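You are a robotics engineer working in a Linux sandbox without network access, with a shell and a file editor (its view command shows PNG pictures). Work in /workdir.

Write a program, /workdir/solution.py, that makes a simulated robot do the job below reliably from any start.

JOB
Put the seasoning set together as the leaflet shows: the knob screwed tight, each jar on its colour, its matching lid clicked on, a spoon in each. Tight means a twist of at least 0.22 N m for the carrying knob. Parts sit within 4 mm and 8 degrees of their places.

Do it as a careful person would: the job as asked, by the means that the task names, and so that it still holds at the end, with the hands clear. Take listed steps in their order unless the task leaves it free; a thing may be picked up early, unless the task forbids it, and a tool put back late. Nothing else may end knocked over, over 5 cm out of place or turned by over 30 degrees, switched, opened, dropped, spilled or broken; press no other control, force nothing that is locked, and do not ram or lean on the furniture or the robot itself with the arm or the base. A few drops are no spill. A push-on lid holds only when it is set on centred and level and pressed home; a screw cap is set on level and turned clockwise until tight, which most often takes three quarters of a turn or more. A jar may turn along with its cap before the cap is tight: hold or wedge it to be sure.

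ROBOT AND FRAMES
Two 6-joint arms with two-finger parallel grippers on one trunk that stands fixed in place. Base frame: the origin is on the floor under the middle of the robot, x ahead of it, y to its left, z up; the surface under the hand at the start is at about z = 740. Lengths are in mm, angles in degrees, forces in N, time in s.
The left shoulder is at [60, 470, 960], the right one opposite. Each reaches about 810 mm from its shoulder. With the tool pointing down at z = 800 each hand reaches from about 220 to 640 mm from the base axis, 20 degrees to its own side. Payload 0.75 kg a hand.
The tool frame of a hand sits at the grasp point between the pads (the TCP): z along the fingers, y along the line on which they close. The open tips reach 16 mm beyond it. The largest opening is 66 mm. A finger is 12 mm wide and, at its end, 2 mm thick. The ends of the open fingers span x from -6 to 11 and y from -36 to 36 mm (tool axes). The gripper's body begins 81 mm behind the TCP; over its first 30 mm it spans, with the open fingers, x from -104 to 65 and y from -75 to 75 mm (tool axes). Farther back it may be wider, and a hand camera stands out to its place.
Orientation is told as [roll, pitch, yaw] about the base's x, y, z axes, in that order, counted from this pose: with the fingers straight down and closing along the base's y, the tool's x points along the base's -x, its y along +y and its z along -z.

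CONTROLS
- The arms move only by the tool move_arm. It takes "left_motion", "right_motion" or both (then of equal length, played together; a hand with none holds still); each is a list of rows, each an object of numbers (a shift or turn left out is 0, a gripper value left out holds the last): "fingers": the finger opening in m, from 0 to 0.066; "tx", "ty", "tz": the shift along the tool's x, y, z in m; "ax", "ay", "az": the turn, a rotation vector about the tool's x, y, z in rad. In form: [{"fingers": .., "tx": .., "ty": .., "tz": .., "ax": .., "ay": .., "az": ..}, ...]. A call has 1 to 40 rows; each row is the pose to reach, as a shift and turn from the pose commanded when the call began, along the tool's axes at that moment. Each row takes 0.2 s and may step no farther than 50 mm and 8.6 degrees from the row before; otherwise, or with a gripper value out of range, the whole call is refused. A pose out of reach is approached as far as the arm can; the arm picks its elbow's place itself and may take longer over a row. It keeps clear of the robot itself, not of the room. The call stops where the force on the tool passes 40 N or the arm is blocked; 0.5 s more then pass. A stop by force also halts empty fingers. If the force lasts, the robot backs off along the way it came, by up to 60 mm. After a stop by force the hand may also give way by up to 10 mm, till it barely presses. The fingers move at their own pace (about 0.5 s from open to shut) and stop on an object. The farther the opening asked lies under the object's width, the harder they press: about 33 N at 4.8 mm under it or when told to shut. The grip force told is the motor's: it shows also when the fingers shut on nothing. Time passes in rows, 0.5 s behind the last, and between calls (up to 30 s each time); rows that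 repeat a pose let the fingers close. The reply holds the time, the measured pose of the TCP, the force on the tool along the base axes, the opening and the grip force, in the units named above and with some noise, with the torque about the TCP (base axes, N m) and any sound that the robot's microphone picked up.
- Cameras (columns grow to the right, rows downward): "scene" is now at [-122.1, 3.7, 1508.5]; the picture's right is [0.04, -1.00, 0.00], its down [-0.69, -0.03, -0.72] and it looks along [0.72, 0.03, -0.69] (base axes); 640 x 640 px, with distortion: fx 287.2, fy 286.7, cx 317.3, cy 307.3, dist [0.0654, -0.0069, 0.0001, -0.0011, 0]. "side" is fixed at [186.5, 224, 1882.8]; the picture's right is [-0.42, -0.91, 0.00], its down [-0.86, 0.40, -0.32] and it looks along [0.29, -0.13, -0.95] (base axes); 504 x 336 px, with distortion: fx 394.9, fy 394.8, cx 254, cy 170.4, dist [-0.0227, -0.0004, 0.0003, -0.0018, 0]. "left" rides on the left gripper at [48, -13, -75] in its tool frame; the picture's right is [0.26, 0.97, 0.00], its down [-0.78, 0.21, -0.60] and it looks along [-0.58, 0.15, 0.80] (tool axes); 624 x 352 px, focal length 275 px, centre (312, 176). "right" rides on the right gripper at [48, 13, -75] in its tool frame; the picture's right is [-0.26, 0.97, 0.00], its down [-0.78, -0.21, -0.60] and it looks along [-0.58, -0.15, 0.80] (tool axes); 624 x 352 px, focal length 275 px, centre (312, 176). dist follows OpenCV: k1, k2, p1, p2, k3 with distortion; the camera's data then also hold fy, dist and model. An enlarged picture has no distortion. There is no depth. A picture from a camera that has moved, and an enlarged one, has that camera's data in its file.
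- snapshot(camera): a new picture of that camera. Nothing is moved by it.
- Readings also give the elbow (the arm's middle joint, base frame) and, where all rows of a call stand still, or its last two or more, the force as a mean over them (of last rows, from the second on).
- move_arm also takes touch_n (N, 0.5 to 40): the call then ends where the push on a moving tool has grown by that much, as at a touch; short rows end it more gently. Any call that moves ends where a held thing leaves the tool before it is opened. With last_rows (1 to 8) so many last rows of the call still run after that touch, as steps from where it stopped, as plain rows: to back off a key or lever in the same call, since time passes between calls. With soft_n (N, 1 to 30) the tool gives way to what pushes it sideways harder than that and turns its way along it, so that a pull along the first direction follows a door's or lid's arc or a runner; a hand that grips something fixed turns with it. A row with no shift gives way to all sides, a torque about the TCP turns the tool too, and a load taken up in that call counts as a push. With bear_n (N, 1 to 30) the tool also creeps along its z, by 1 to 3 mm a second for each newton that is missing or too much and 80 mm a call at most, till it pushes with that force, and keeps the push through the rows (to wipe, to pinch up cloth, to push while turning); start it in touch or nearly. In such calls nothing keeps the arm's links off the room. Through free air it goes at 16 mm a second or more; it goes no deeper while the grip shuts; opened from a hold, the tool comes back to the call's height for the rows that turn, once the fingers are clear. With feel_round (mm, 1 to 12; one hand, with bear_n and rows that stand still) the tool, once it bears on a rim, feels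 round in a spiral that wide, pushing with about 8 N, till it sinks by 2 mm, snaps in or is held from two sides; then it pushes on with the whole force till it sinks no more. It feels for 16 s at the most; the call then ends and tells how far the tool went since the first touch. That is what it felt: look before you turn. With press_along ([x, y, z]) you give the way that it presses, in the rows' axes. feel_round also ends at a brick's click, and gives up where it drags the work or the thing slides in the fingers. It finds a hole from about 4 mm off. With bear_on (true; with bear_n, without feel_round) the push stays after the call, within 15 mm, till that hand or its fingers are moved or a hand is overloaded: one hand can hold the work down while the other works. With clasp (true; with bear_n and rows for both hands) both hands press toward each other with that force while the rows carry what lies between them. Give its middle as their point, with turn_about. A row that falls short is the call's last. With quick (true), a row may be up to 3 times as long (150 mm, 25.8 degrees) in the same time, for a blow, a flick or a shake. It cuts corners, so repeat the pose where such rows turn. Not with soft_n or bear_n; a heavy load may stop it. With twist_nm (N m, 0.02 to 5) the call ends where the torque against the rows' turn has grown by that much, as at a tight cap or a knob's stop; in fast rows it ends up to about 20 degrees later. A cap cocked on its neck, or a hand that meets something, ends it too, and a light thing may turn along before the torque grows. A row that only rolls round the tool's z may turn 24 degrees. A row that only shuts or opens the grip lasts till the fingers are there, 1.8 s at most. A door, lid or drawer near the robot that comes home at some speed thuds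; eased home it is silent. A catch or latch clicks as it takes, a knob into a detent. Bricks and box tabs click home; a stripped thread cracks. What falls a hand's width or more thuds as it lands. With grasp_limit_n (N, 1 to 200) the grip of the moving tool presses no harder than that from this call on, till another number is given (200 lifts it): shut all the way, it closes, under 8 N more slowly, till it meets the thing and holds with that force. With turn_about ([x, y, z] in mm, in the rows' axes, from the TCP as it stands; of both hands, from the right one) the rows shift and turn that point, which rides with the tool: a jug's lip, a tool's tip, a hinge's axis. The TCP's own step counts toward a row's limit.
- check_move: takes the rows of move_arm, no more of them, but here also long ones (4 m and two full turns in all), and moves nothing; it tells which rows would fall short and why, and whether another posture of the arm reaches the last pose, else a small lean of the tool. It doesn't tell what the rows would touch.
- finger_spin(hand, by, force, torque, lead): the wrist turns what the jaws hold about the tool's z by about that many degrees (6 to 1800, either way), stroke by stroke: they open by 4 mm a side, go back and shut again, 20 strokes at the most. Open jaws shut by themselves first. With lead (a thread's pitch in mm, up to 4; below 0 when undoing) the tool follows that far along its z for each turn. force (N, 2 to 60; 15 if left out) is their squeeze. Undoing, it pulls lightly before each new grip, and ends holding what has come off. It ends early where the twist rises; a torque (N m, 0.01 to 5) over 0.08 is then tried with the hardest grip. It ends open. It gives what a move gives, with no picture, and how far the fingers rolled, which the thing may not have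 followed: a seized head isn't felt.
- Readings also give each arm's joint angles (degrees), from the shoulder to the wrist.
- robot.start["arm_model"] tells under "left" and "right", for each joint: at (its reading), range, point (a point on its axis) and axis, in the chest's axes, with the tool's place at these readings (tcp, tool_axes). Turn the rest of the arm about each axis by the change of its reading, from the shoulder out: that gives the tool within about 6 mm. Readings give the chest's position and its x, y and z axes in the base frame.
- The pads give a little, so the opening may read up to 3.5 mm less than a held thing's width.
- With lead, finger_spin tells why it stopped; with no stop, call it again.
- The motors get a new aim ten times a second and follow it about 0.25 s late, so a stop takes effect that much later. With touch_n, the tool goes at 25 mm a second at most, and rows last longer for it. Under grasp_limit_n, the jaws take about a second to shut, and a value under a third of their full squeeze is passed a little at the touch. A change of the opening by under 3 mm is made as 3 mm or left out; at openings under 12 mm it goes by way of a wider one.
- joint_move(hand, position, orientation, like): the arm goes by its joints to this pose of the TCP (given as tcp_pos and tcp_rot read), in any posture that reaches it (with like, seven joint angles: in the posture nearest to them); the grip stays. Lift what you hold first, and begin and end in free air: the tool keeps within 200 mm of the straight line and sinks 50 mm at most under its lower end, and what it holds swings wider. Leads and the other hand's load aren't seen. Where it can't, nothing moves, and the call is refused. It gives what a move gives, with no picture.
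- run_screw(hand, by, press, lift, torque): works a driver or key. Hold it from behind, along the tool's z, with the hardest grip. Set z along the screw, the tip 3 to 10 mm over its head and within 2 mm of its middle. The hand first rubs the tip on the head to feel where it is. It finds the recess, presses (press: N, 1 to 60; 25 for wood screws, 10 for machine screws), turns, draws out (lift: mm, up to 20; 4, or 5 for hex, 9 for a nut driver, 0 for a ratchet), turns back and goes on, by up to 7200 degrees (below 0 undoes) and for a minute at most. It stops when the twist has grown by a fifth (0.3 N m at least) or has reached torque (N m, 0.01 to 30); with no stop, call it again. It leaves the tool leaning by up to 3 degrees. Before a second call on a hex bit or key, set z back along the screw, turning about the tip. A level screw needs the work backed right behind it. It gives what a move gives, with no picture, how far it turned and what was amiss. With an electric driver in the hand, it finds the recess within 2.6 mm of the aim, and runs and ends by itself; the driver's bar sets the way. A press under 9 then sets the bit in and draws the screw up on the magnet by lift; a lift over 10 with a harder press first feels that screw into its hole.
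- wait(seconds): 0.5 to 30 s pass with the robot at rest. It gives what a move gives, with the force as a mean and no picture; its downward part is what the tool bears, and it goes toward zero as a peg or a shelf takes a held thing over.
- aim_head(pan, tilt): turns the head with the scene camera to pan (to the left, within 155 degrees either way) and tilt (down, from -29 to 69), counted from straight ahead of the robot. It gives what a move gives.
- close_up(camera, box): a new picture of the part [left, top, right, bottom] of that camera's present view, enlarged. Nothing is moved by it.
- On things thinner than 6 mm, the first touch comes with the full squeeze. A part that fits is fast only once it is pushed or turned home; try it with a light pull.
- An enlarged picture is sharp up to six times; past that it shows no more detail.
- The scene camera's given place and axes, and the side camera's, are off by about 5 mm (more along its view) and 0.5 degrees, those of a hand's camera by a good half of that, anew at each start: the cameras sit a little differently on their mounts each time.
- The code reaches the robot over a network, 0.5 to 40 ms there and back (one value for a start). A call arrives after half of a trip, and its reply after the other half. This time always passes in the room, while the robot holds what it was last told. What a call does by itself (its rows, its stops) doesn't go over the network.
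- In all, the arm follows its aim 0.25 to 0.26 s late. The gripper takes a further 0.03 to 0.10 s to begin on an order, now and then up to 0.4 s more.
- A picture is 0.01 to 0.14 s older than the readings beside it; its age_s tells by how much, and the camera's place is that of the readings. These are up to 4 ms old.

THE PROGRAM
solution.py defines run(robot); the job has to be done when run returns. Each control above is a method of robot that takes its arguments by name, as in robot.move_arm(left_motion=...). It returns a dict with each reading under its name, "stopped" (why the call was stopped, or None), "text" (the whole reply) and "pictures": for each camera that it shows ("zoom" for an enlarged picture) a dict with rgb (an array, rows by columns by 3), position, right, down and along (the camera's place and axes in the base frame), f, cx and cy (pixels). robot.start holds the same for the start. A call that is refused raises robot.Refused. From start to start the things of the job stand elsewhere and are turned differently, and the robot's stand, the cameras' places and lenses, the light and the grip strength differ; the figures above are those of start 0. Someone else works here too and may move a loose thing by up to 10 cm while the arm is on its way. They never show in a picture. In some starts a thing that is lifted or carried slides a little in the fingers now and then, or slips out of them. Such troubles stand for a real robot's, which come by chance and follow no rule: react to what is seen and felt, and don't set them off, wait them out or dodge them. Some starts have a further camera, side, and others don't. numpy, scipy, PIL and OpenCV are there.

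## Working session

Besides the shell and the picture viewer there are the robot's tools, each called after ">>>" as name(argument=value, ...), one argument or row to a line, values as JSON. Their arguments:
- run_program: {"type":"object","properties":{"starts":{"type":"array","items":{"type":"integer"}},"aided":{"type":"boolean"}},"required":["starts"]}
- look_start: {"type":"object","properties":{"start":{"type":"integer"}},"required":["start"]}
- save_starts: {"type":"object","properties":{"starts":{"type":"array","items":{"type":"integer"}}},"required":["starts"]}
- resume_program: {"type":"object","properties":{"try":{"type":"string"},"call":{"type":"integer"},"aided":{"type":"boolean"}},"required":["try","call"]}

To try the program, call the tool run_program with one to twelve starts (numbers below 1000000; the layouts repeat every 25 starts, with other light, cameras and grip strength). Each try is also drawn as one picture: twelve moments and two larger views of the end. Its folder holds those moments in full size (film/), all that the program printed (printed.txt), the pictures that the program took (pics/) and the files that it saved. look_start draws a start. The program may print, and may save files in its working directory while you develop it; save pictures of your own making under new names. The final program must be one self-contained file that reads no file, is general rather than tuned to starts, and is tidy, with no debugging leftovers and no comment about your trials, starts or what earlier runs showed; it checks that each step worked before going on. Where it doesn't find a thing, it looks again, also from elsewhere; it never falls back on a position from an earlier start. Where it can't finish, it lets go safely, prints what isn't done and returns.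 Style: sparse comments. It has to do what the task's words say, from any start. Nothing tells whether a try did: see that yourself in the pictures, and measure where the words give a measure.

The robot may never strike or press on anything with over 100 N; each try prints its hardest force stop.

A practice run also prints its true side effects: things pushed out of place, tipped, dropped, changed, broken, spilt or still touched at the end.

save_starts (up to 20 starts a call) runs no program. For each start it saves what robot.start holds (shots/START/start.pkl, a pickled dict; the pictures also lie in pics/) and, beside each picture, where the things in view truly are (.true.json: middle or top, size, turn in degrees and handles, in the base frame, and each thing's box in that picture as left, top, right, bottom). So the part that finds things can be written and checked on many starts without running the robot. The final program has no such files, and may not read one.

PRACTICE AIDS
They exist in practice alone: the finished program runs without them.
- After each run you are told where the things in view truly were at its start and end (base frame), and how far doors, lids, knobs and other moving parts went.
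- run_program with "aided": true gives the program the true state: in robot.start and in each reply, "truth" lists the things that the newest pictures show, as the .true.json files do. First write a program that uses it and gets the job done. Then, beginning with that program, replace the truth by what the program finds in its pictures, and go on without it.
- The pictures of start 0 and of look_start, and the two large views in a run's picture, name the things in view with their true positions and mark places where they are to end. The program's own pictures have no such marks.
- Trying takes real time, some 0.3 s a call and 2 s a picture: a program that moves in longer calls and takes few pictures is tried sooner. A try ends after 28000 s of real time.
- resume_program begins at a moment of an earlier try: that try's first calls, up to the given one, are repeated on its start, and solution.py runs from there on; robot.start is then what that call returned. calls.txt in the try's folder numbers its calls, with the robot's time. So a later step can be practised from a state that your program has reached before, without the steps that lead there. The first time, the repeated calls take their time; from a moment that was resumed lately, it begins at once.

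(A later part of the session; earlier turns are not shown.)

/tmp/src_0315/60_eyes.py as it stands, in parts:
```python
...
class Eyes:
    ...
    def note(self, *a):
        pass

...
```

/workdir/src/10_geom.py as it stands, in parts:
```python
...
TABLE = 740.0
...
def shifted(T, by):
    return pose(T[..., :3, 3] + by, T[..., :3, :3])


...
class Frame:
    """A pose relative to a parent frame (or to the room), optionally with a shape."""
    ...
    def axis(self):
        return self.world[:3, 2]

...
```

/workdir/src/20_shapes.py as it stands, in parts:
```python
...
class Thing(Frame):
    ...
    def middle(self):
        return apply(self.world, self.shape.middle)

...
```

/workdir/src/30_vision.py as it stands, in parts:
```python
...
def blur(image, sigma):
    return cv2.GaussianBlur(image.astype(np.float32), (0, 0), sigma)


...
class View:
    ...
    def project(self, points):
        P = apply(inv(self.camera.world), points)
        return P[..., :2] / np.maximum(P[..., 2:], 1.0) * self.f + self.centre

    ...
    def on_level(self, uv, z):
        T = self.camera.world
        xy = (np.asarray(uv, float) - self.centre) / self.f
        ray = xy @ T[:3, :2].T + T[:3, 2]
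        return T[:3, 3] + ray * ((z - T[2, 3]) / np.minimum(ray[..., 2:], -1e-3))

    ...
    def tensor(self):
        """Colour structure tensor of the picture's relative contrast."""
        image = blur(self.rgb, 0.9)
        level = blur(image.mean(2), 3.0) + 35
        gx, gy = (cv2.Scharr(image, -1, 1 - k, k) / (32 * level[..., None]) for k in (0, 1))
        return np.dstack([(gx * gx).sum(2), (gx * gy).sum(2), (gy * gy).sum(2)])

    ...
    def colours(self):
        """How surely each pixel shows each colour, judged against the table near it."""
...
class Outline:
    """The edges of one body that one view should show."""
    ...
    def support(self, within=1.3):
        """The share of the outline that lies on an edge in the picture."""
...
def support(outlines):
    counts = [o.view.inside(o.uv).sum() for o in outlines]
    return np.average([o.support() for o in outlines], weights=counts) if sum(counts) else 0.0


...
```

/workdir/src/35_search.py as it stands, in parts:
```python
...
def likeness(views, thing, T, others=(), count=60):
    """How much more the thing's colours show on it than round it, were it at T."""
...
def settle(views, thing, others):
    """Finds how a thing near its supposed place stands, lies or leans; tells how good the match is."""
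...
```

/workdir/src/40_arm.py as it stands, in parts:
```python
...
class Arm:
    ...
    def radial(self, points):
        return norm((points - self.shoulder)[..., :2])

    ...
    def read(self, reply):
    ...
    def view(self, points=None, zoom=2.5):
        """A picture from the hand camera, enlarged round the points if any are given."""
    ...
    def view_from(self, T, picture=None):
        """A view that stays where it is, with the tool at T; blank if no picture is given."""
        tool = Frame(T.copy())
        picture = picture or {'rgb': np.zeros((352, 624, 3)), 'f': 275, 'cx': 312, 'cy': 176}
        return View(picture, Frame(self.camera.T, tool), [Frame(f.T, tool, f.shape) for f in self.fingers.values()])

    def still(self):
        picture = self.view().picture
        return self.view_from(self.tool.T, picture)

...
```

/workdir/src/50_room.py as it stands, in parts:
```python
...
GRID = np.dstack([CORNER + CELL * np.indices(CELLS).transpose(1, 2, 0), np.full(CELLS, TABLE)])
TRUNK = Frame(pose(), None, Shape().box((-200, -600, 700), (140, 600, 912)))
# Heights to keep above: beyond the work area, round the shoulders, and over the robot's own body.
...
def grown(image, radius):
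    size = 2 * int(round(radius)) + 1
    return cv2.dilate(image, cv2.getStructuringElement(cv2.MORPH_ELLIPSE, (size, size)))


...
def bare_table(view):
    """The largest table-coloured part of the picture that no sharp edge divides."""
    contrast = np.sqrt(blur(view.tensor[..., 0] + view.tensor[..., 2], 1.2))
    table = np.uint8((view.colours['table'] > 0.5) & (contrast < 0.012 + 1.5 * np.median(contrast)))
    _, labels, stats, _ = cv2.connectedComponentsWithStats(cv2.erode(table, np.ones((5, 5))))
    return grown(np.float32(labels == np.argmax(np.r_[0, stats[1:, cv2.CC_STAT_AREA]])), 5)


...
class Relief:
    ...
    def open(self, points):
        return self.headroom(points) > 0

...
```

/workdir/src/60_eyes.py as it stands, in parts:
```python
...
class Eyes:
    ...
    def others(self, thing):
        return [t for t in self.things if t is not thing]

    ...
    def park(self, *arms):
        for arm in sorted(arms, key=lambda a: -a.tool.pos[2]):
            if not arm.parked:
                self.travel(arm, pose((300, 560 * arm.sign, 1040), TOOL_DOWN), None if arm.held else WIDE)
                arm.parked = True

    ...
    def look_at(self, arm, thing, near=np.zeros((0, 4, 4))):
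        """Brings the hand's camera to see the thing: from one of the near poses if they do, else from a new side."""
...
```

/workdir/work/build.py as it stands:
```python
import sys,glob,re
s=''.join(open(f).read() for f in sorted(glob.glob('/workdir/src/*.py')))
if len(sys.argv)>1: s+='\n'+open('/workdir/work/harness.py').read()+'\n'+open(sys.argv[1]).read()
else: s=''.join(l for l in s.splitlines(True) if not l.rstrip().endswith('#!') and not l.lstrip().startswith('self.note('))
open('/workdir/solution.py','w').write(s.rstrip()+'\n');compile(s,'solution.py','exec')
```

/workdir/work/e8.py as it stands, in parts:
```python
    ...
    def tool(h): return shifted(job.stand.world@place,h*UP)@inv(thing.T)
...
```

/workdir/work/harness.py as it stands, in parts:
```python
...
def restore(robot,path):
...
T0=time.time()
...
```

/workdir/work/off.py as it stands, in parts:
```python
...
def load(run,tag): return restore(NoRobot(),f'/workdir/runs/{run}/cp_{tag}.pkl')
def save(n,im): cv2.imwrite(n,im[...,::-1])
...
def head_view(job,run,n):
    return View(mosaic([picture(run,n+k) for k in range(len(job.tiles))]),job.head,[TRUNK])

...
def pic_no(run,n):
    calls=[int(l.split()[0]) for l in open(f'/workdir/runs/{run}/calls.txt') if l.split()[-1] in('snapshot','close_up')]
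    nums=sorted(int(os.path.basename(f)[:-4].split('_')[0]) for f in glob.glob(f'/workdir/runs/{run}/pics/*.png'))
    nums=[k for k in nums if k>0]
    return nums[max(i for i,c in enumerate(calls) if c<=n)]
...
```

```bash
cd /workdir/runs/064_start134; awk 'f||/^\[25[0-9]\]/{f=1;print}' log.txt | cut -c1-160 | head -60; cat > /tmp/x.py <<'EOF'
exec(open('/workdir/work/off.py').read())
run='064_start134'
job=load(run,'rec2')
for t in job.things: print('  ',t.name,t.middle.round(), t.axis.round(2), t.doubtful)
print([t.name for t in job.missing])
n=pic_no(run,257); print(n)
EOF
python3 /tmp/x.py; sed -n 250,270p calls.txt | tr '\n' ';'
```

```text
[251] inspect long spacer 0.68 0.8 0.92 0.92 [ 3.8  1.  -3.6  0.3 -2.2  0. ]
== long_spacer call 251 t=437.9 real=551 incalls=299
[251] fetch knob None
[251] relocate knob left knob 21.2
[254] sight knob 0.86 [-0.9 -3.  -0.1]
[254] neighbour rack False 0.51 119
[254] neighbour peg board True 0.63 81
[254] neighbour spoon False 0.0 49
[254] neighbour spoon True 0.37 83
[256] sight knob 0.08 [4.2 0.1 0. ]
** FAILED Mishap('the knob is not where it was')
** recover
== rec1 call 256 t=446.4 real=557 incalls=304
[274] hunt [ 440. -120.  752.]
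[277] hunt [340. 120. 752.]
[280] hunt [ 620. -400.  752.]
[282] hunt [ 380. -380.  752.]
[284] hunt [ 380. -200.  752.]
[286] hunt [420. -60. 752.]
[288] hunt [ 480. -480.  752.]
[290] hunt [ 420. -320.  752.]
[292] hunt [400. -20. 752.]
[294] hunt [ 480. -460.  752.]
[296] hunt [ 360. -180.  752.]
[298] hunt [ 600. -460.  752.]
[301] hunt [320. 140. 752.]
[304] hunt [ 520. -180.  752.]
** FAILED Mishap('the knob is nowhere to be seen')
** recover
== rec2 call 305 t=688.3 real=879 incalls=415
[323] hunt [ 600. -300.  752.]
[325] hunt [ 420. -320.  752.]
[327] hunt [400. -20. 752.]
[329] hunt [ 400. -480.  752.]
[332] hunt [ 340. -140.  752.]
[335] hunt [360. 100. 752.]
[338] hunt [ 440. -120.  752.]
[340] hunt [ 500. -480.  752.]
[342] hunt [ 340. -260.  752.]
[345] hunt [ 380. -460.  752.]
[347] hunt [ 600. -300.  752.]
[349] hunt [ 420. -320.  752.]
[351] hunt [480. -20. 752.]
[353] hunt [ 480. -480.  752.]
[354] hint knob [ 493. -480.  754.] 0.25
[359] examine knob 0.35 0.26 [ 504. -460.  754.] [ 0.03  0.07 -1.  ]
[359] examine knob 0.18 0.26 [ 504. -460.  754.] [ 0.03  0.07 -1.  ]
** FAILED Mishap('the knob is not where it seemed to be')
** recover
== rec3 call 359 t=945.8 real=1200 incalls=538
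[377] hunt [340. -80. 752.]
[380] hunt [300. 140. 752.]
[383] hunt [ 420. -320.  752.]
[385] hunt [ 360. -180.  752.]
[387] hunt [ 440. -120.  752.]
[389] hunt [ 380. -440.  752.]
[391] hunt [ 480. -460.  752.]
[393] hunt [ 420. -320.  752.]
[395] hunt [340. -60. 752.]
[398] hunt [360. 120. 752.]
   stand [ 399. -107.  818.] [-0.  0.  1.] False
   rack [581. 334. 768.] [0. 0. 1.] False
   guard [ 399. -107.  795.] [0. 0. 1.] False
   peg board [361. 117. 750.] [ 0. -0.  1.] False
   red lid [ 398. -451.  747.] [-0.  0.  1.] False
   yellow lid [ 499. -469.  747.] [-0.  0.  1.] False
   green lid [ 354. -282.  747.] [-0.  0.  1.] False
   blue lid [ 432. -333.  747.] [-0.  0.  1.] False
   red jar [ 591. -421.  774.] [0.02 0.   1.  ] False
   yellow jar [ 346. -379.  774.] [-0.    0.01  1.  ] False
   green jar [ 570. -307.  774.] [0.   0.01 1.  ] False
   blue jar [ 517. -378.  774.] [-0.    0.01  1.  ] False
   long spacer [ 399. -106.  844.] [-0.  0.  1.] False
   spoon [355. 365. 751.] [-0.39  0.9  -0.18] False
   spoon [300. 160. 750.] [ 0.38 -0.91 -0.17] False
   short spacer [ 399. -107.  770.] [-0.  0.  1.] False
   spoon [534. 390. 755.] [-0.97  0.16 -0.2 ] False
['spoon', 'knob']
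285
250 437.9 s move_arm;251 437.9 s snapshot;252 442.4 s move_arm;253 445.2 s move_arm;254 445.2 s snapshot;255 446.4 s move_arm;256 446.4 s snapshot;257 449.9 s move_arm;258 449.9 s close_up;259 450.0 s close_up;260 450.0 s close_up;261 450.0 s close_up;262 450.0 s close_up;263 450.1 s close_up;264 450.1 s close_up;265 450.1 s close_up;266 467.4 s close_up;267 467.4 s close_up;268 467.5 s close_up;269 467.5 s close_up;270 467.5 s close_up;
```

View /workdir/runs/064_start134/map_rec2.png

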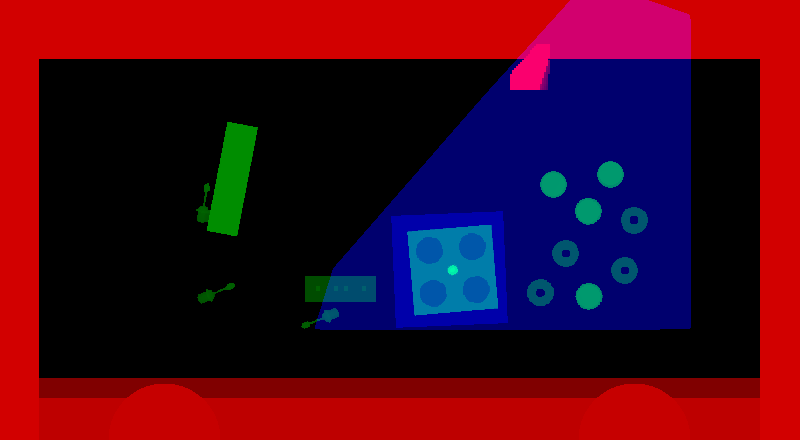

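```bash
cd /workdir; grep -n close_up runs/064_start134/calls.txt | head -22 | tr '\n' ';'; cat > /tmp/x.py <<'EOF'
exec(open('/workdir/work/off.py').read())
run='064_start134'
job=load(run,'finding_the_stand')
calls=[int(l.split()[0]) for l in open(f'/workdir/runs/{run}/calls.txt') if l.split()[-1]=='close_up']
print(calls[:24])
ims=[]
for c in (calls[0],calls[10]):
    v=head_view(job,run,pic_no(run,c))
    b=bare_table(v)
    contrast = np.sqrt(blur(v.tensor[..., 0] + v.tensor[..., 2], 1.2))
    table = np.uint8((v.colours['table'] > 0.5) & (contrast < 0.012 + 1.5 * np.median(contrast)))
    im=v.rgb.copy(); im[b>0]=im[b>0]*0.6+np.array([0,0,100]); 
    im2=v.rgb.copy(); im2[table>0]=im2[table>0]*0.6+np.array([0,100,0])
    ims+=[v.rgb,im2,im]
im=np.vstack(ims[3:]);save('/tmp/m.png',cv2.resize(im,None,fx=0.7,fy=0.7,interpolation=cv2.INTER_AREA));print(im.shape)
im=np.vstack(ims[:3]);save('/tmp/m2.png',cv2.resize(im,None,fx=0.7,fy=0.7,interpolation=cv2.INTER_AREA));print(im.shape)
EOF
python3 /tmp/x.py
```

```text
7:7 9.8 s close_up;8:8 9.8 s close_up;9:9 9.8 s close_up;10:10 9.8 s close_up;11:11 9.9 s close_up;12:12 9.9 s close_up;13:13 9.9 s close_up;14:14 9.9 s close_up;15:15 40.0 s close_up;16:16 40.2 s close_up;49:49 115.9 s close_up;50:50 116.0 s close_up;51:51 116.0 s close_up;52:52 116.0 s close_up;53:53 116.1 s close_up;54:54 116.1 s close_up;55:55 116.1 s close_up;56:56 116.1 s close_up;144:144 283.0 s close_up;145:145 283.0 s close_up;146:146 283.1 s close_up;147:147 283.1 s close_up;[7, 8, 9, 10, 11, 12, 13, 14, 15, 16, 49, 50, 51, 52, 53, 54, 55, 56, 144, 145, 146, 147, 148, 149]
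(2145, 2070, 3)
(2145, 2070, 3)
```

View /tmp/m.png

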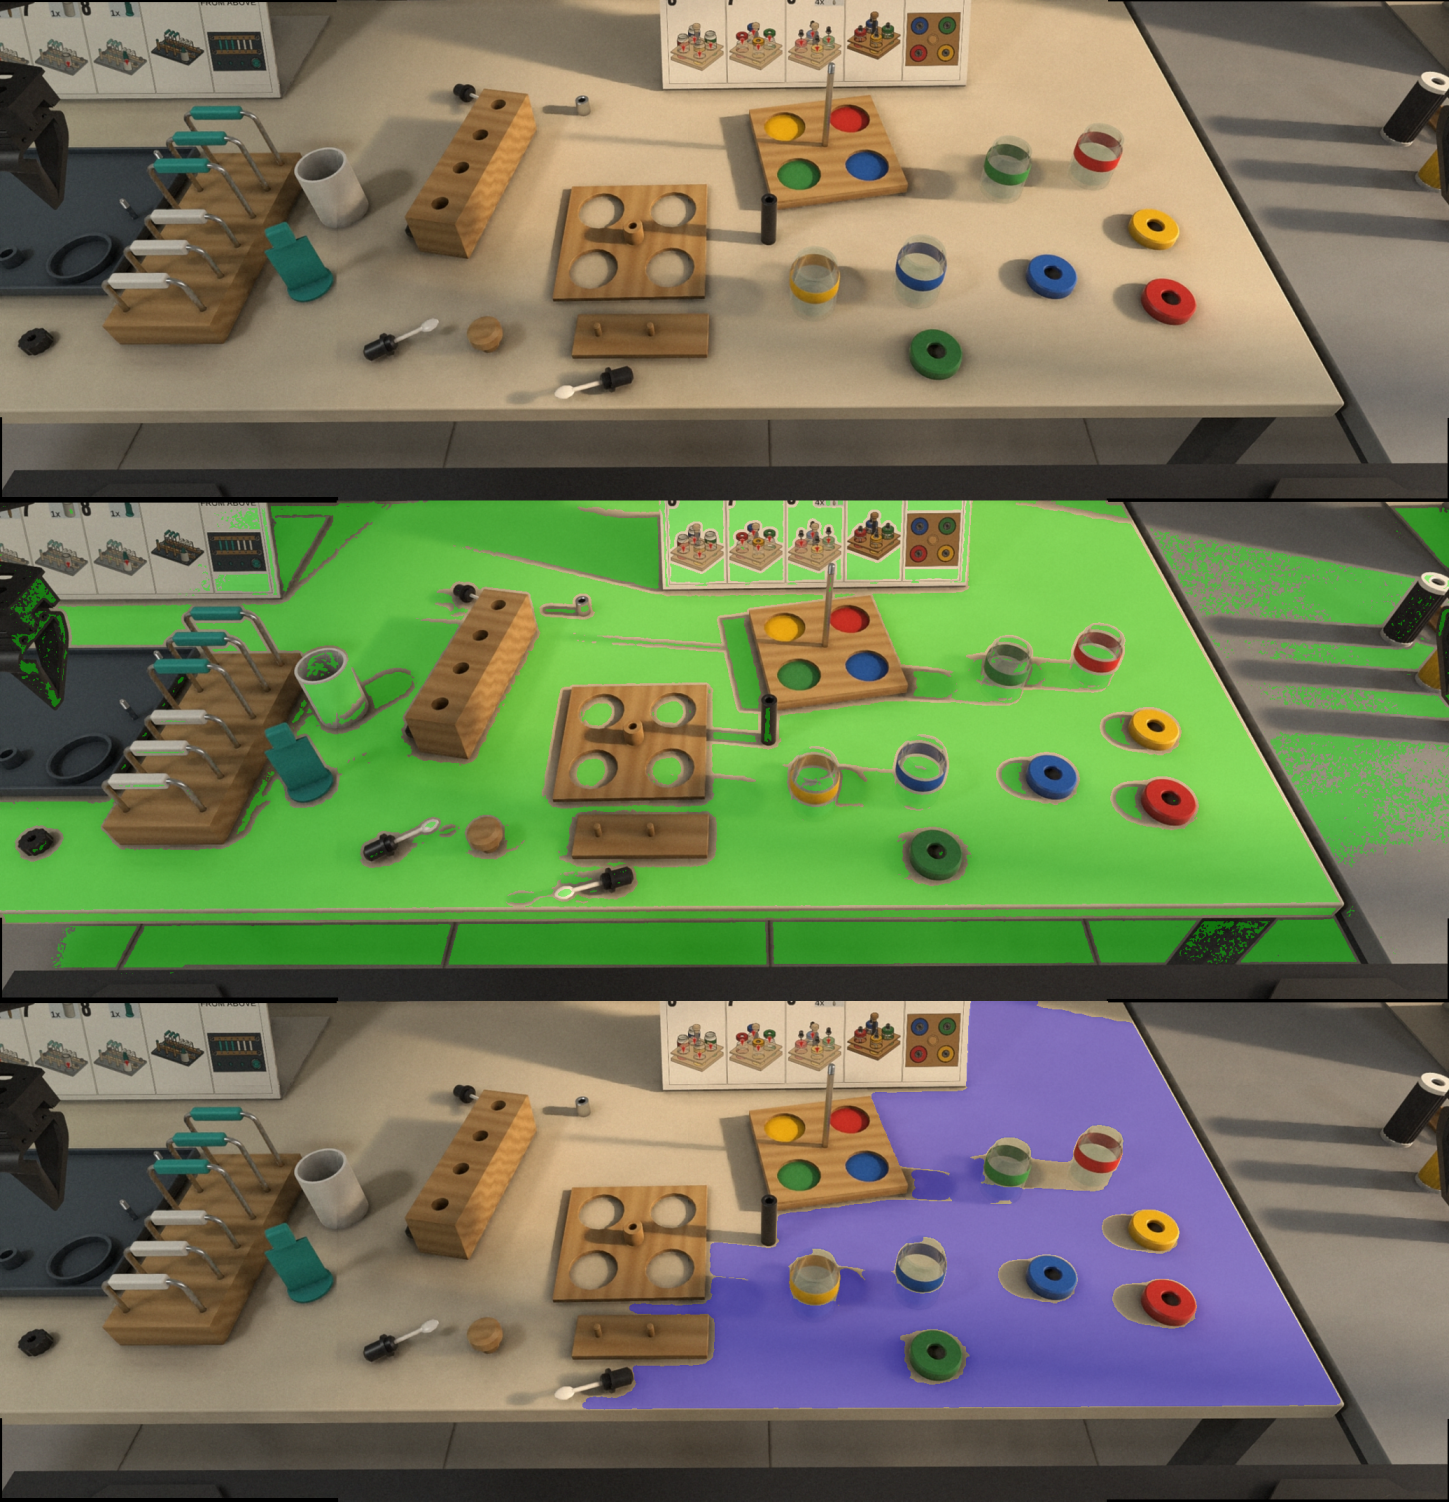

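```bash
cd /workdir; python3 - <<'EOF'
import sys; sys.path.insert(0,'/workdir/work'); from sub import *
p='/workdir/src/50_room.py'
sub(p,'''    """The largest table-coloured part of the picture that no sharp edge divides."""
''','''    """The largest table-coloured part of the picture that no sharp edge divides.

    The head sees the whole table, which a row of things may cut up: there all large central parts count.
    """
''')
sub(p,'''    _, labels, stats, _ = cv2.connectedComponentsWithStats(cv2.erode(table, np.ones((5, 5))))
    return grown(np.float32(labels == np.argmax(np.r_[0, stats[1:, cv2.CC_STAT_AREA]])), 5)
''','''    _, labels, stats, centres = cv2.connectedComponentsWithStats(cv2.erode(table, np.ones((5, 5))))
    areas = np.r_[0, stats[1:, cv2.CC_STAT_AREA]]
    central = np.all(np.abs(view.on_level(centres, TABLE)[:, :2] - (510, 70)) < (225, 490), 1)
    kept = (areas == areas.max()) | (central & (areas > 0.06 * areas.max()) & (view.camera.parent is None))
    return grown(np.float32(kept[labels]), 5)
''')
EOF
cat > /tmp/x.py <<'EOF'
exec(open('/workdir/work/off.py').read())
import sys
for d in sorted(glob.glob('/workdir/runs/0[456]*_start*'))[int(sys.argv[1])::2]:
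    run=os.path.basename(d)
    if not os.path.exists(d+'/cp_finding_the_stand.pkl'): continue
    try:
        job=load(run,'finding_the_stand')
        calls=[int(l.split()[0]) for l in open(f'{d}/calls.txt') if l.split()[-1]=='close_up']
        for c in (calls[0],calls[len(job.tiles)+2]):
            v=head_view(job,run,pic_no(run,c))
            contrast = np.sqrt(blur(v.tensor[..., 0] + v.tensor[..., 2], 1.2))
            table = np.uint8((v.colours['table'] > 0.5) & (contrast < 0.012 + 1.5 * np.median(contrast)))
            _, labels, stats, centres = cv2.connectedComponentsWithStats(cv2.erode(table, np.ones((5, 5))))
            areas = np.r_[0, stats[1:, cv2.CC_STAT_AREA]]
            P=v.on_level(centres,TABLE)[:,:2]
            central = np.all(np.abs(P - (510, 70)) < (225, 490), 1)
            o=np.argsort(-areas)
            print(run,c,areas.max()//1000,P[o[0]].round(),'central:',[(round(areas[i]/areas.max(),3),*P[i].round().astype(int).tolist()) for i in o[1:] if central[i] and areas[i]>0.015*areas.max()],'| other:',[(round(areas[i]/areas.max(),2),*P[i].round().astype(int).tolist()) for i in o[1:] if not central[i] and areas[i]>0.1*areas.max()],flush=True)
    except Exception as e: print(run,'ERR',repr(e)[:80])
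EOF
(python3 /tmp/x.py 0 > /tmp/o0.txt &  python3 /tmp/x.py 1 > /tmp/o1.txt; wait); cat /tmp/o0.txt /tmp/o1.txt | sed 's/np.float64//g' | sort | cut -c1-190
```

```text
041_start50 51 479 [512. 110.] central: [] | other: []
041_start50 7 478 [512. 111.] central: [] | other: []
041_start52 49 525 [455. 122.] central: [] | other: []
041_start52 7 525 [455. 123.] central: [] | other: []
041_start55 48 486 [505.  85.] central: [] | other: []
041_start55 7 476 [505.  76.] central: [((0.02), 504, 516)] | other: []
041_start61 50 535 [441. 125.] central: [] | other: [((0.1), 387, -560)]
041_start61 7 535 [441. 125.] central: [] | other: [((0.11), 389, -559)]
041_start63 49 566 [462.  43.] central: [] | other: []
041_start63 7 568 [461.  42.] central: [] | other: []
041_start64 35 570 [448.  58.] central: [] | other: []
041_start64 7 562 [450.  63.] central: [] | other: []
042_start51 49 542 [455.  52.] central: [] | other: []
042_start51 7 542 [455.  52.] central: [] | other: []
042_start53 49 531 [465. 124.] central: [] | other: [((0.14), 327, -555)]
042_start53 7 530 [465. 123.] central: [] | other: [((0.14), 327, -554)]
042_start54 49 607 [451.  30.] central: [] | other: []
042_start54 7 607 [451.  30.] central: [] | other: []
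042_start56 50 520 [444.  92.] central: [] | other: []
042_start56 7 520 [444.  91.] central: [] | other: []
042_start57 50 478 [507.  23.] central: [((0.017), 518, 225)] | other: []
042_start57 7 486 [507.  26.] central: [] | other: []
042_start58 49 504 [512.  54.] central: [] | other: []
042_start58 7 497 [512.  50.] central: [((0.015), 448, 262)] | other: []
043_start59 49 521 [501.  18.] central: [] | other: []
043_start59 7 521 [501.  18.] central: [] | other: []
043_start60 48 584 [448.  36.] central: [] | other: []
043_start60 7 585 [449.  37.] central: [] | other: []
043_start62 49 595 [450.  10.] central: [] | other: []
043_start62 7 598 [450.  11.] central: [] | other: []
043_start75 51 493 [515. 111.] central: [] | other: []
043_start75 7 494 [515. 111.] central: [] | other: []
043_start77 49 523 [455. 120.] central: [] | other: [((0.28), 467, -584)]
043_start77 7 524 [455. 120.] central: [] | other: [((0.27), 473, -583)]
043_start80 50 466 [504.  76.] central: [((0.019), 502, 514)] | other: []
043_start80 7 475 [504.  84.] central: [] | other: []
044_start102 49 547 [455. 133.] central: [] | other: [((0.13), 353, -562)]
044_start102 7 557 [463. 138.] central: [] | other: [((0.11), 349, -558)]
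044_start84 48 498 [499.  14.] central: [] | other: []
044_start84 7 498 [499.  14.] central: [] | other: []
044_start86 49 533 [434. 136.] central: [] | other: [((0.19), 336, -573)]
044_start86 7 532 [434. 136.] central: [] | other: [((0.19), 336, -574)]
044_start87 49 571 [447.   5.] central: [] | other: []
044_start87 7 570 [447.   5.] central: [] | other: []
044_start88 49 580 [458.  46.] central: [] | other: []
044_start88 7 587 [463.  49.] central: [] | other: []
044_start89 49 578 [452.  59.] central: [] | other: []
044_start89 7 570 [448.  53.] central: [] | other: []
046_start76 49 528 [457.  43.] central: [] | other: []
046_start76 7 527 [457.  43.] central: [] | other: []
046_start78 50 534 [460. 119.] central: [] | other: [((0.1), 316, -571)]
046_start78 7 540 [461. 122.] central: [] | other: []
046_start79 49 578 [445.  31.] central: [] | other: []
046_start79 7 574 [445.  28.] central: [] | other: []
046_start81 50 507 [449.  93.] central: [] | other: []
046_start81 7 507 [449.  92.] central: [] | other: []
046_start82 50 501 [510.  21.] central: [] | other: [((0.11), 253, 33)]
046_start82 7 501 [510.  27.] central: [] | other: [((0.11), 253, 32)]
046_start83 48 488 [509.  56.] central: [] | other: [((0.19), 249, 155)]
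046_start83 7 489 [510.  55.] central: [] | other: [((0.19), 249, 155)]
054_start100 51 481 [509. 113.] central: [] | other: []
054_start100 7 479 [509. 113.] central: [] | other: []
054_start101 49 520 [464.  47.] central: [] | other: []
054_start101 7 520 [463.  47.] central: [] | other: []
054_start103 51 514 [457. 124.] central: [] | other: []
054_start103 7 519 [458. 128.] central: [] | other: []
054_start104 49 597 [448.  22.] central: [] | other: []
054_start104 7 604 [450.  31.] central: [] | other: []
054_start106 49 351 [508.  15.] central: [((0.017), 410, -183), ((0.015), 370, 128)] | other: [((0.25), 276, 410)]
054_start106 7 439 [454. 106.] central: [] | other: []
054_start85 50 573 [445.  28.] central: [] | other: []
054_start85 7 573 [445.  29.] central: [] | other: []
060_start105 48 473 [500.  91.] central: [((0.02), 506, 519)] | other: []
060_start105 7 473 [500.  90.] central: [((0.021), 506, 519)] | other: []
060_start107 49 513 [504.  23.] central: [] | other: []
060_start107 7 514 [505.  23.] central: [] | other: []
060_start108 49 486 [505.  57.] central: [] | other: []
060_start108 7 479 [506.  53.] central: [((0.015), 442, 261)] | other: []
060_start109 48 515 [499.  17.] central: [] | other: [((0.11), 396, -669)]
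060_start109 7 514 [499.  17.] central: [] | other: [((0.11), 397, -669)]
060_start110 49 579 [448.  39.] central: [] | other: []
060_start110 7 585 [451.  35.] central: [] | other: []
060_start111 49 565 [448. 133.] central: [] | other: []
060_start111 7 565 [449. 133.] central: [] | other: []
063_start127 50 526 [448. 122.] central: [] | other: []
063_start127 7 525 [447. 123.] central: [] | other: []
063_start128 51 552 [458. 119.] central: [] | other: [((0.29), 431, -589)]
063_start128 7 551 [458. 119.] central: [] | other: [((0.29), 431, -589)]
063_start129 49 588 [444.  26.] central: [] | other: []
063_start129 7 588 [444.  26.] central: [] | other: []
063_start130 49 476 [517.  96.] central: [] | other: []
063_start130 7 475 [517.  96.] central: [] | other: []
063_start131 49 478 [451. 101.] central: [] | other: [((0.14), 317, -607), ((0.11), 739, -729)]
063_start131 7 478 [451. 101.] central: [] | other: [((0.14), 317, -607), ((0.12), 740, -729)]
063_start132 48 493 [510.  23.] central: [] | other: []
063_start132 7 493 [510.  23.] central: [] | other: []
064_start132 48 496 [510.  23.] central: [] | other: []
064_start132 7 494 [510.  24.] central: [] | other: []
064_start133 50 456 [509.  59.] central: [((0.015), 448, 262)] | other: []
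064_start133 7 456 [509.  59.] central: [((0.015), 448, 262)] | other: []
064_start134 49 263 [ 467. -299.] central: [((0.907), 526, 408)] | other: []
064_start134 7 502 [494.  29.] central: [] | other: []
064_start135 50 565 [441.  27.] central: [] | other: []
064_start135 7 564 [441.  27.] central: [] | other: []
064_start136 50 547 [441. 127.] central: [] | other: [((0.12), 406, -554)]
064_start136 7 546 [441. 128.] central: [] | other: [((0.14), 410, -557)]
064_start137 48 584 [447.  -1.] central: [] | other: []
064_start137 7 583 [447.  -1.] central: [] | other: []
```

```bash
cd /workdir/runs/064_start137; grep -n "short spacer\|FAILED\|==" log.txt | grep -v neighbour | cut -c1-150 | head -70
```

```text
18:[14] found short spacer 0.69 [347. 168. 749.] 0.52
35:== finding_the_stand call 55 t=119.9 real=305 incalls=76
36:[59] examine short spacer 0.43 0.38 [361. 172. 752.] [-0.98  0.18 -0.05]
37:[59] examine short spacer 0.31 0.38 [361. 172. 752.] [-0.98  0.18 -0.05]
45:[84] found short spacer 0.45 [ 709. -591.  749.] 0.49
46:[88] examine short spacer 0.28 0.36 [ 720. -602.  745.] [ 1.    0.01 -0.02]
47:[88] examine short spacer 0.28 0.36 [ 720. -602.  745.] [ 1.    0.01 -0.02]
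48:== finding_the_parts call 88 t=229.4 real=393 incalls=134
90:== moving_the_stand call 159 t=321.1 real=479 incalls=203
105:[205] hint short spacer [ 780. -224.  749.] 0.43
106:[209] examine short spacer 0.5 0.35 [ 833. -219.  751.] [ 1.    0.09 -0.01]
107:[209] examine short spacer 0.3 0.35 [ 833. -219.  751.] [ 1.    0.09 -0.01]
108:** FAILED Mishap('the short spacer is not where it seemed to be')
110:== rec1 call 209 t=461.1 real=602 incalls=275
125:[262] hint short spacer [ 234. -489.  750.] 0.45
126:[266] examine short spacer 0.21 0.34 [ 216. -456.  749.] [ 0.84 -0.53 -0.08]
127:[266] examine short spacer 0.29 0.34 [ 216. -456.  749.] [ 0.84 -0.53 -0.08]
128:** FAILED Mishap('the short spacer is not where it seemed to be')
130:== rec2 call 266 t=617.1 real=758 incalls=359
145:[319] hint short spacer [599. 598. 748.] 0.42
146:[323] examine short spacer 0.28 0.08 [567. 652. 752.] [ 0.79 -0.62 -0.05]
147:[323] examine short spacer 0.13 0.08 [567. 652. 752.] [ 0.79 -0.62 -0.05]
148:** FAILED Mishap('the short spacer is not where it seemed to be')
150:== rec3 call 323 t=757.0 real=901 incalls=433
152:[342] found short spacer 0.67 [579. 541. 748.] 0.55
153:[346] examine short spacer 0.2 0.04 [563. 554. 756.] [0.02 0.1  0.99]
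154:[346] examine short spacer 0.09 0.04 [563. 554. 756.] [0.02 0.1  0.99]
155:** FAILED Mishap('the short spacer is not where it seemed to be')
157:== rec4 call 346 t=788.1 real=945 incalls=456
164:[377] found short spacer 0.69 [223. 161. 750.] 0.51
165:[381] examine short spacer 0.07 0.38 [221. 152. 750.] [-0.81  0.59  0.01]
166:[381] examine short spacer 0.6 0.38 [221. 152. 750.] [-0.81  0.59  0.01]
167:[381] fetch short spacer None
168:[381] relocate short spacer left short spacer foot 21.1
169:[383] sight short spacer 0.4 [ -2.  -15.7  -0.6]
170:** FAILED Mishap('the short spacer is not where it was')
172:== rec5 call 383 t=869.5 real=1034 incalls=502
173:[392] found short spacer 0.73 [360. 168. 748.] 0.54
174:[396] examine short spacer 0.67 0.51 [366. 171. 747.] [1.   0.01 0.08]
175:[396] examine short spacer 0.57 0.51 [366. 171. 747.] [1.   0.01 0.08]
176:[396] fetch short spacer None
177:[396] relocate short spacer left short spacer 12.1
178:[398] sight short spacer 0.43 [-2.1 -7.4 -0.6]
186:[400] sight short spacer 0.37 [-1.3 -0.5  2.6]
187:** FAILED Mishap('the short spacer is not where it was')
189:== rec6 call 400 t=899.4 real=1067 incalls=521
190:[410] found short spacer 0.68 [360. 168. 748.] 0.52
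191:[414] examine short spacer 0.64 0.62 [361. 168. 748.] [ 1.   -0.05  0.06]
192:[414] examine short spacer 0.62 0.62 [361. 168. 748.] [ 1.   -0.05  0.06]
193:[414] fetch short spacer None
194:[414] relocate short spacer left short spacer 11.5
195:[416] sight short spacer 0.46 [ 1.8 -4.  -0.2]
203:[418] sight short spacer 0.47 [-1.1 -0.9  1.5]
204:[421] gripped short spacer 15.7 [ 0.6 -0.4  1.1]
205:[423] hold short spacer 0.6 [0.1 0.1 0.2 0.1 0.5 0. ] [0.79 0.71]
206:[426] hold short spacer 0.65 [ 0.  -0.1  0.2 -0.   0.2 -0. ] [0.81 0.67]
207:[430] fetch short spacer ('right', 1.8, array([ 0.14,  0.11, -0.98]))
208:[434] sight short spacer 0.61 [-0.2 -2.6 -0.5]
212:[436] sight short spacer 0.54 [-0.3  0.2 -0.7]
213:[439] gripped short spacer 16.0 [0.2 0.4 0.4]
214:[441] hold short spacer 0.73 [-0.5 -0.3  0.2  0.6 -0.7 -0. ] [0.9  0.76]
215:[443] hold short spacer 0.68 [-0.   0.1 -0.1  0.5 -0.5  0. ] [0.88 0.72]
217:[446] measure short spacer 0.84 0.66 [ 0.1  1.5  1.4  0.1 -0.4 -0.1]
218:[446] measure short spacer 0.78 0.61 [ 0.1  1.5  1.4  0.1 -0.4 -0.1]
221:[450] measure short spacer 0.86 0.64 [ 0.8  1.1  0.5 -0.3 -0.   0.1]
222:[450] measure short spacer 0.76 0.66 [ 0.8  1.1  0.5 -0.3 -0.   0.1]
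228:[458] inspect short spacer 0.83 0.59 0.59 [-3.2 -1.   1.2 -0.  -0.2  0. ]
229:== short_spacer call 458 t=993.1 real=1154 incalls=592
253:== guard call 486 t=1034.7 real=1190 incalls=624
284:== long_spacer call 531 t=1100.0 real=1243 incalls=671
```

```bash
cd /workdir; python3 - <<'EOF'
import sys; sys.path.insert(0,'/workdir/work'); from sub import *
p='/workdir/src/50_room.py'
sub(p,'''    _, labels, stats, centres = cv2.connectedComponentsWithStats(cv2.erode(table, np.ones((5, 5))))
    areas = np.r_[0, stats[1:, cv2.CC_STAT_AREA]]
    central = np.all(np.abs(view.on_level(centres, TABLE)[:, :2] - (510, 70)) < (225, 490), 1)
    kept = (areas == areas.max()) | (central & (areas > 0.06 * areas.max()) & (view.camera.parent is None))
    return grown(np.float32(kept[labels]), 5)
''','''    _, labels, stats, _ = cv2.connectedComponentsWithStats(cv2.erode(table, np.ones((5, 5))))
    areas = np.r_[0, stats[1:, cv2.CC_STAT_AREA]]
    kept = [np.argmax(areas)]
    if view.camera.parent is None:
        u, v = np.clip(view.project(CENTRAL), 0, view.size - 1).astype(int).T
        kept += [k for k in np.unique(labels[v, u]) if areas[k] > 0.06 * areas.max()]
    return grown(np.float32(np.isin(labels, kept)), 5)
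''')
sub(p,'''TRUNK = Frame(''','''CENTRAL = np.array(list(itertools.product(range(320, 660, 10), range(-320, 460, 10), [TABLE])))
TRUNK = Frame(''')
EOF
cat > /tmp/x.py <<'EOF'
exec(open('/workdir/work/off.py').read())
ims=[]
for run in ('064_start134','054_start106','046_start83','063_start128'):
    job=load(run,'finding_the_stand')
    calls=[int(l.split()[0]) for l in open(f'/workdir/runs/{run}/calls.txt') if l.split()[-1]=='close_up']
    v=head_view(job,run,pic_no(run,calls[len(job.tiles)+2]))
    b=bare_table(v); im=v.rgb.copy(); im[b>0]=im[b>0]*0.6+np.array([0,0,100]); ims.append(cv2.resize(im,(1000,340),interpolation=cv2.INTER_AREA))
save('/tmp/m.png',np.vstack(ims))
EOF
python3 /tmp/x.py; cd runs/064_start137; python3 -c "
from PIL import Image
import glob
names=sorted(sum([glob.glob('n0%03d*'%n) for n in (59,396,398,400,414,416)],[]))
W=Image.new('RGB',(624*3,352*3))
for k,n in enumerate(names):
    W.paste(Image.open(n).convert('RGB'),(624*(k%3),352*(k//3)))
W.save('/tmp/m2.png')
"
```

```text
(no output)
```

View /tmp/m.png

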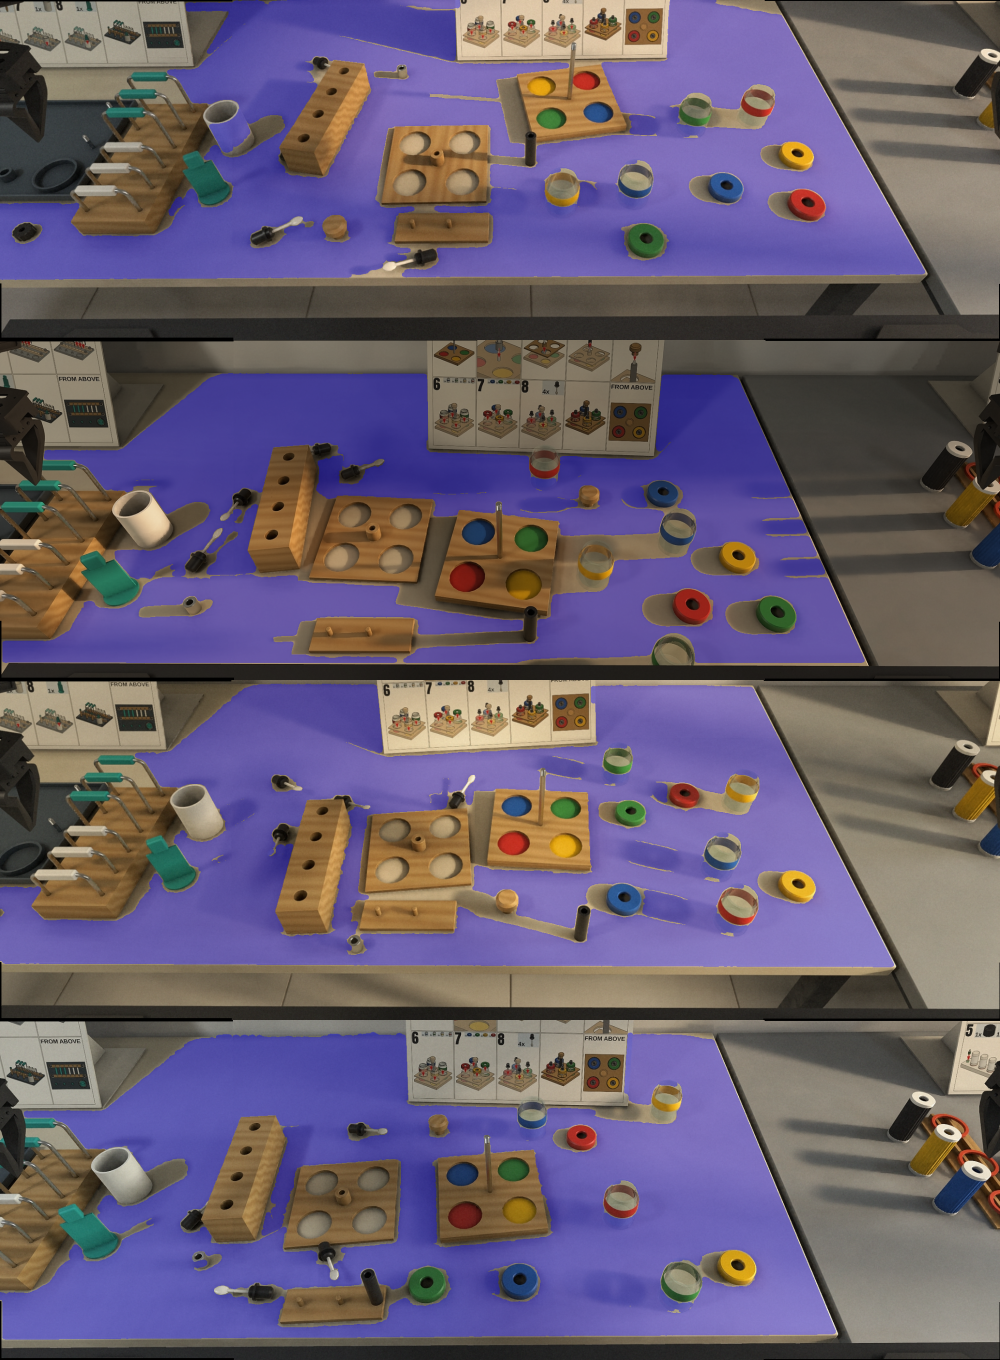

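View /tmp/m2.png

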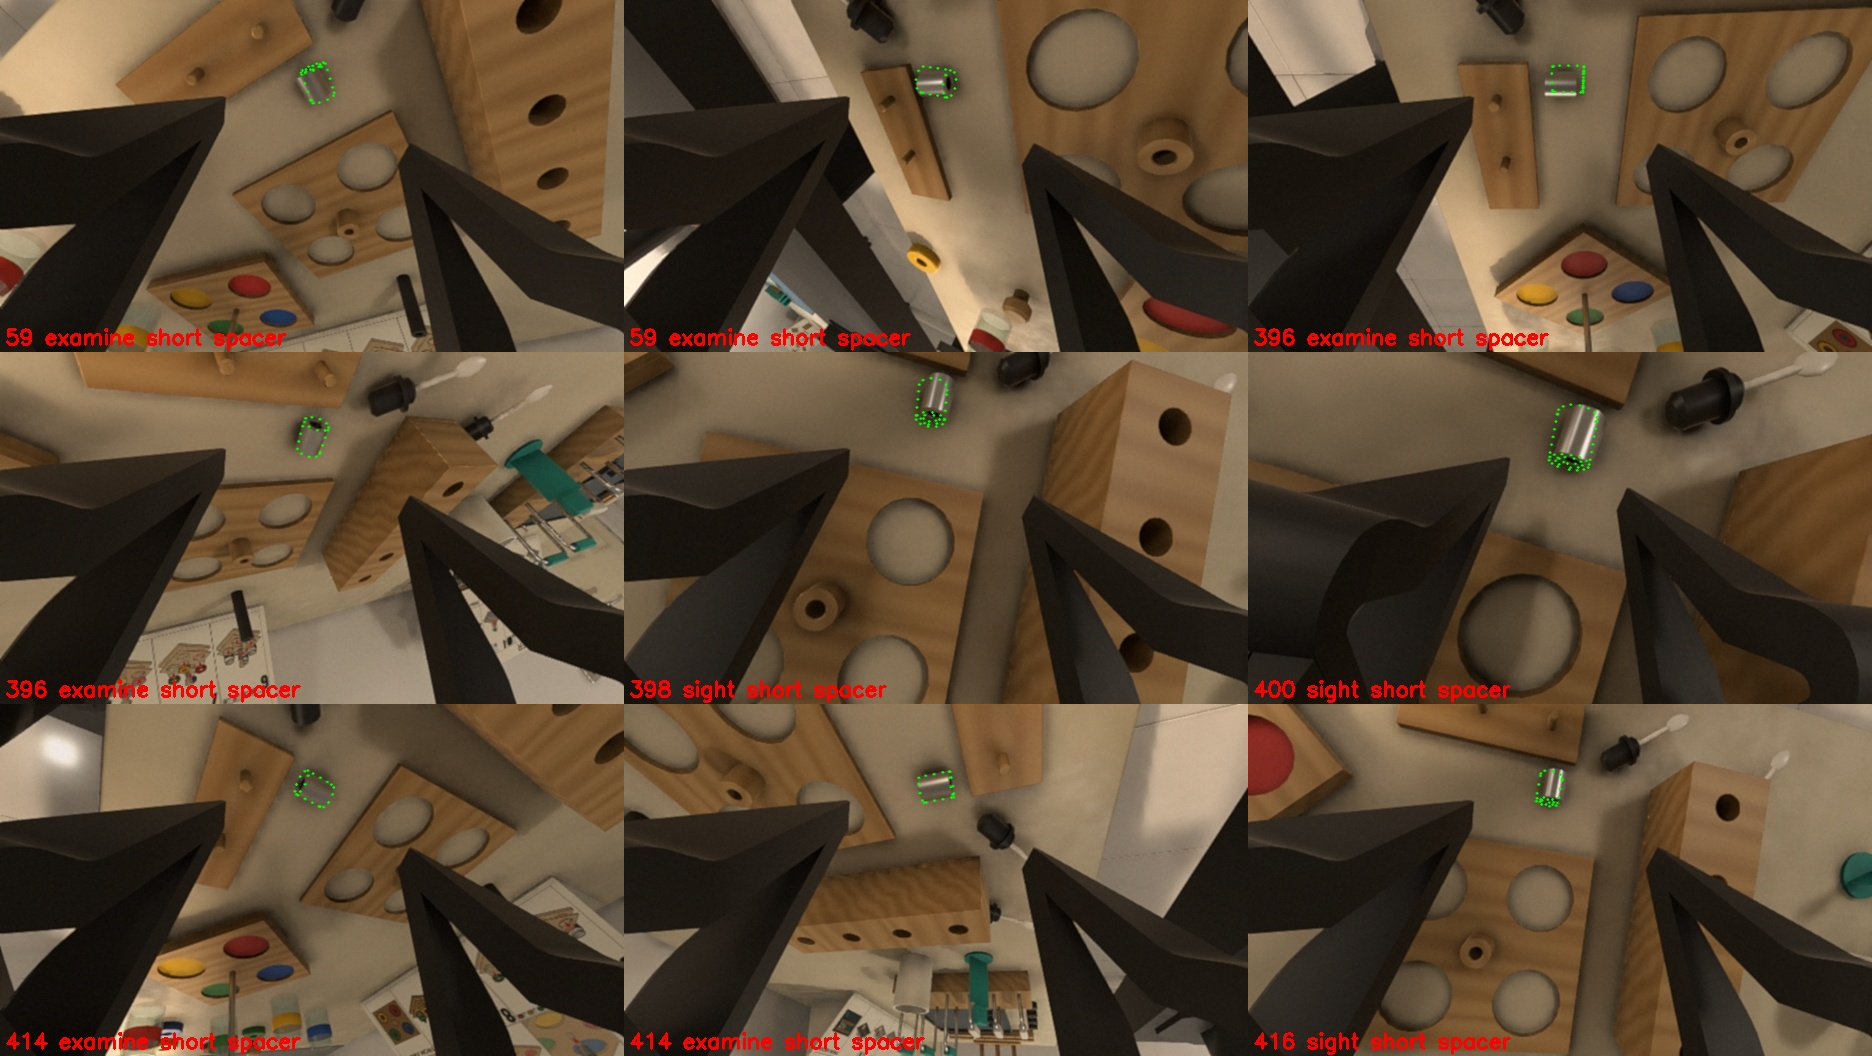

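```bash
cd /workdir; cat > work/e_zoom.py <<'EOF'
def experiment(robot):
    job=restore(robot,'/workdir/runs/064_start137/cp_finding_the_stand.pkl')
    thing=job.parts['short spacer']; T0=thing.T.copy()
    for name,shift in (('true',(0,0,0)),('false1',(-125,-10,0)),('false2',(-120,-640,0))):
        start=shifted(T0,shift); thing.T=start
        arm=min(job.arms,key=lambda a:a.radial(thing.pos)); job.park(arm.other)
        plain,zoom=[],[]
        for k in range(5 if name=='true' else 3):
            job.failures=k
            job.look_at(arm,thing)
            plain.append(arm.still())
            pts=thing.middle+np.array(list(itertools.product((-30,30),repeat=3)))
            zoom.append(arm.view_from(arm.tool.T,arm.view(pts).picture))
        for k in range(len(plain)-1):
            for tag,vs in (('plain',plain),('zoom',zoom)):
                views=vs[k:k+2]; keep=[v.camera.parent.T for v in views]
                thing.T=start
                s=settle(views,thing,job.others(thing))
                print(name,k,tag,round(s,2),thing.middle.round(),thing.axis.round(2),round(views[0].f), [round(Outline(v,thing,job.things).support(),2) for v in views], round(likeness(views,thing,thing.world,job.others(thing),400),2))
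                for v in views: job.note(f'{name} {tag}',v,[Outline(v,thing,job.things)])
                job.robot.n+=1
                for v,T in zip(views,keep): v.camera.parent.T=T
EOF
python3 work/build.py work/e_zoom.py
```

```text
(no output)
```

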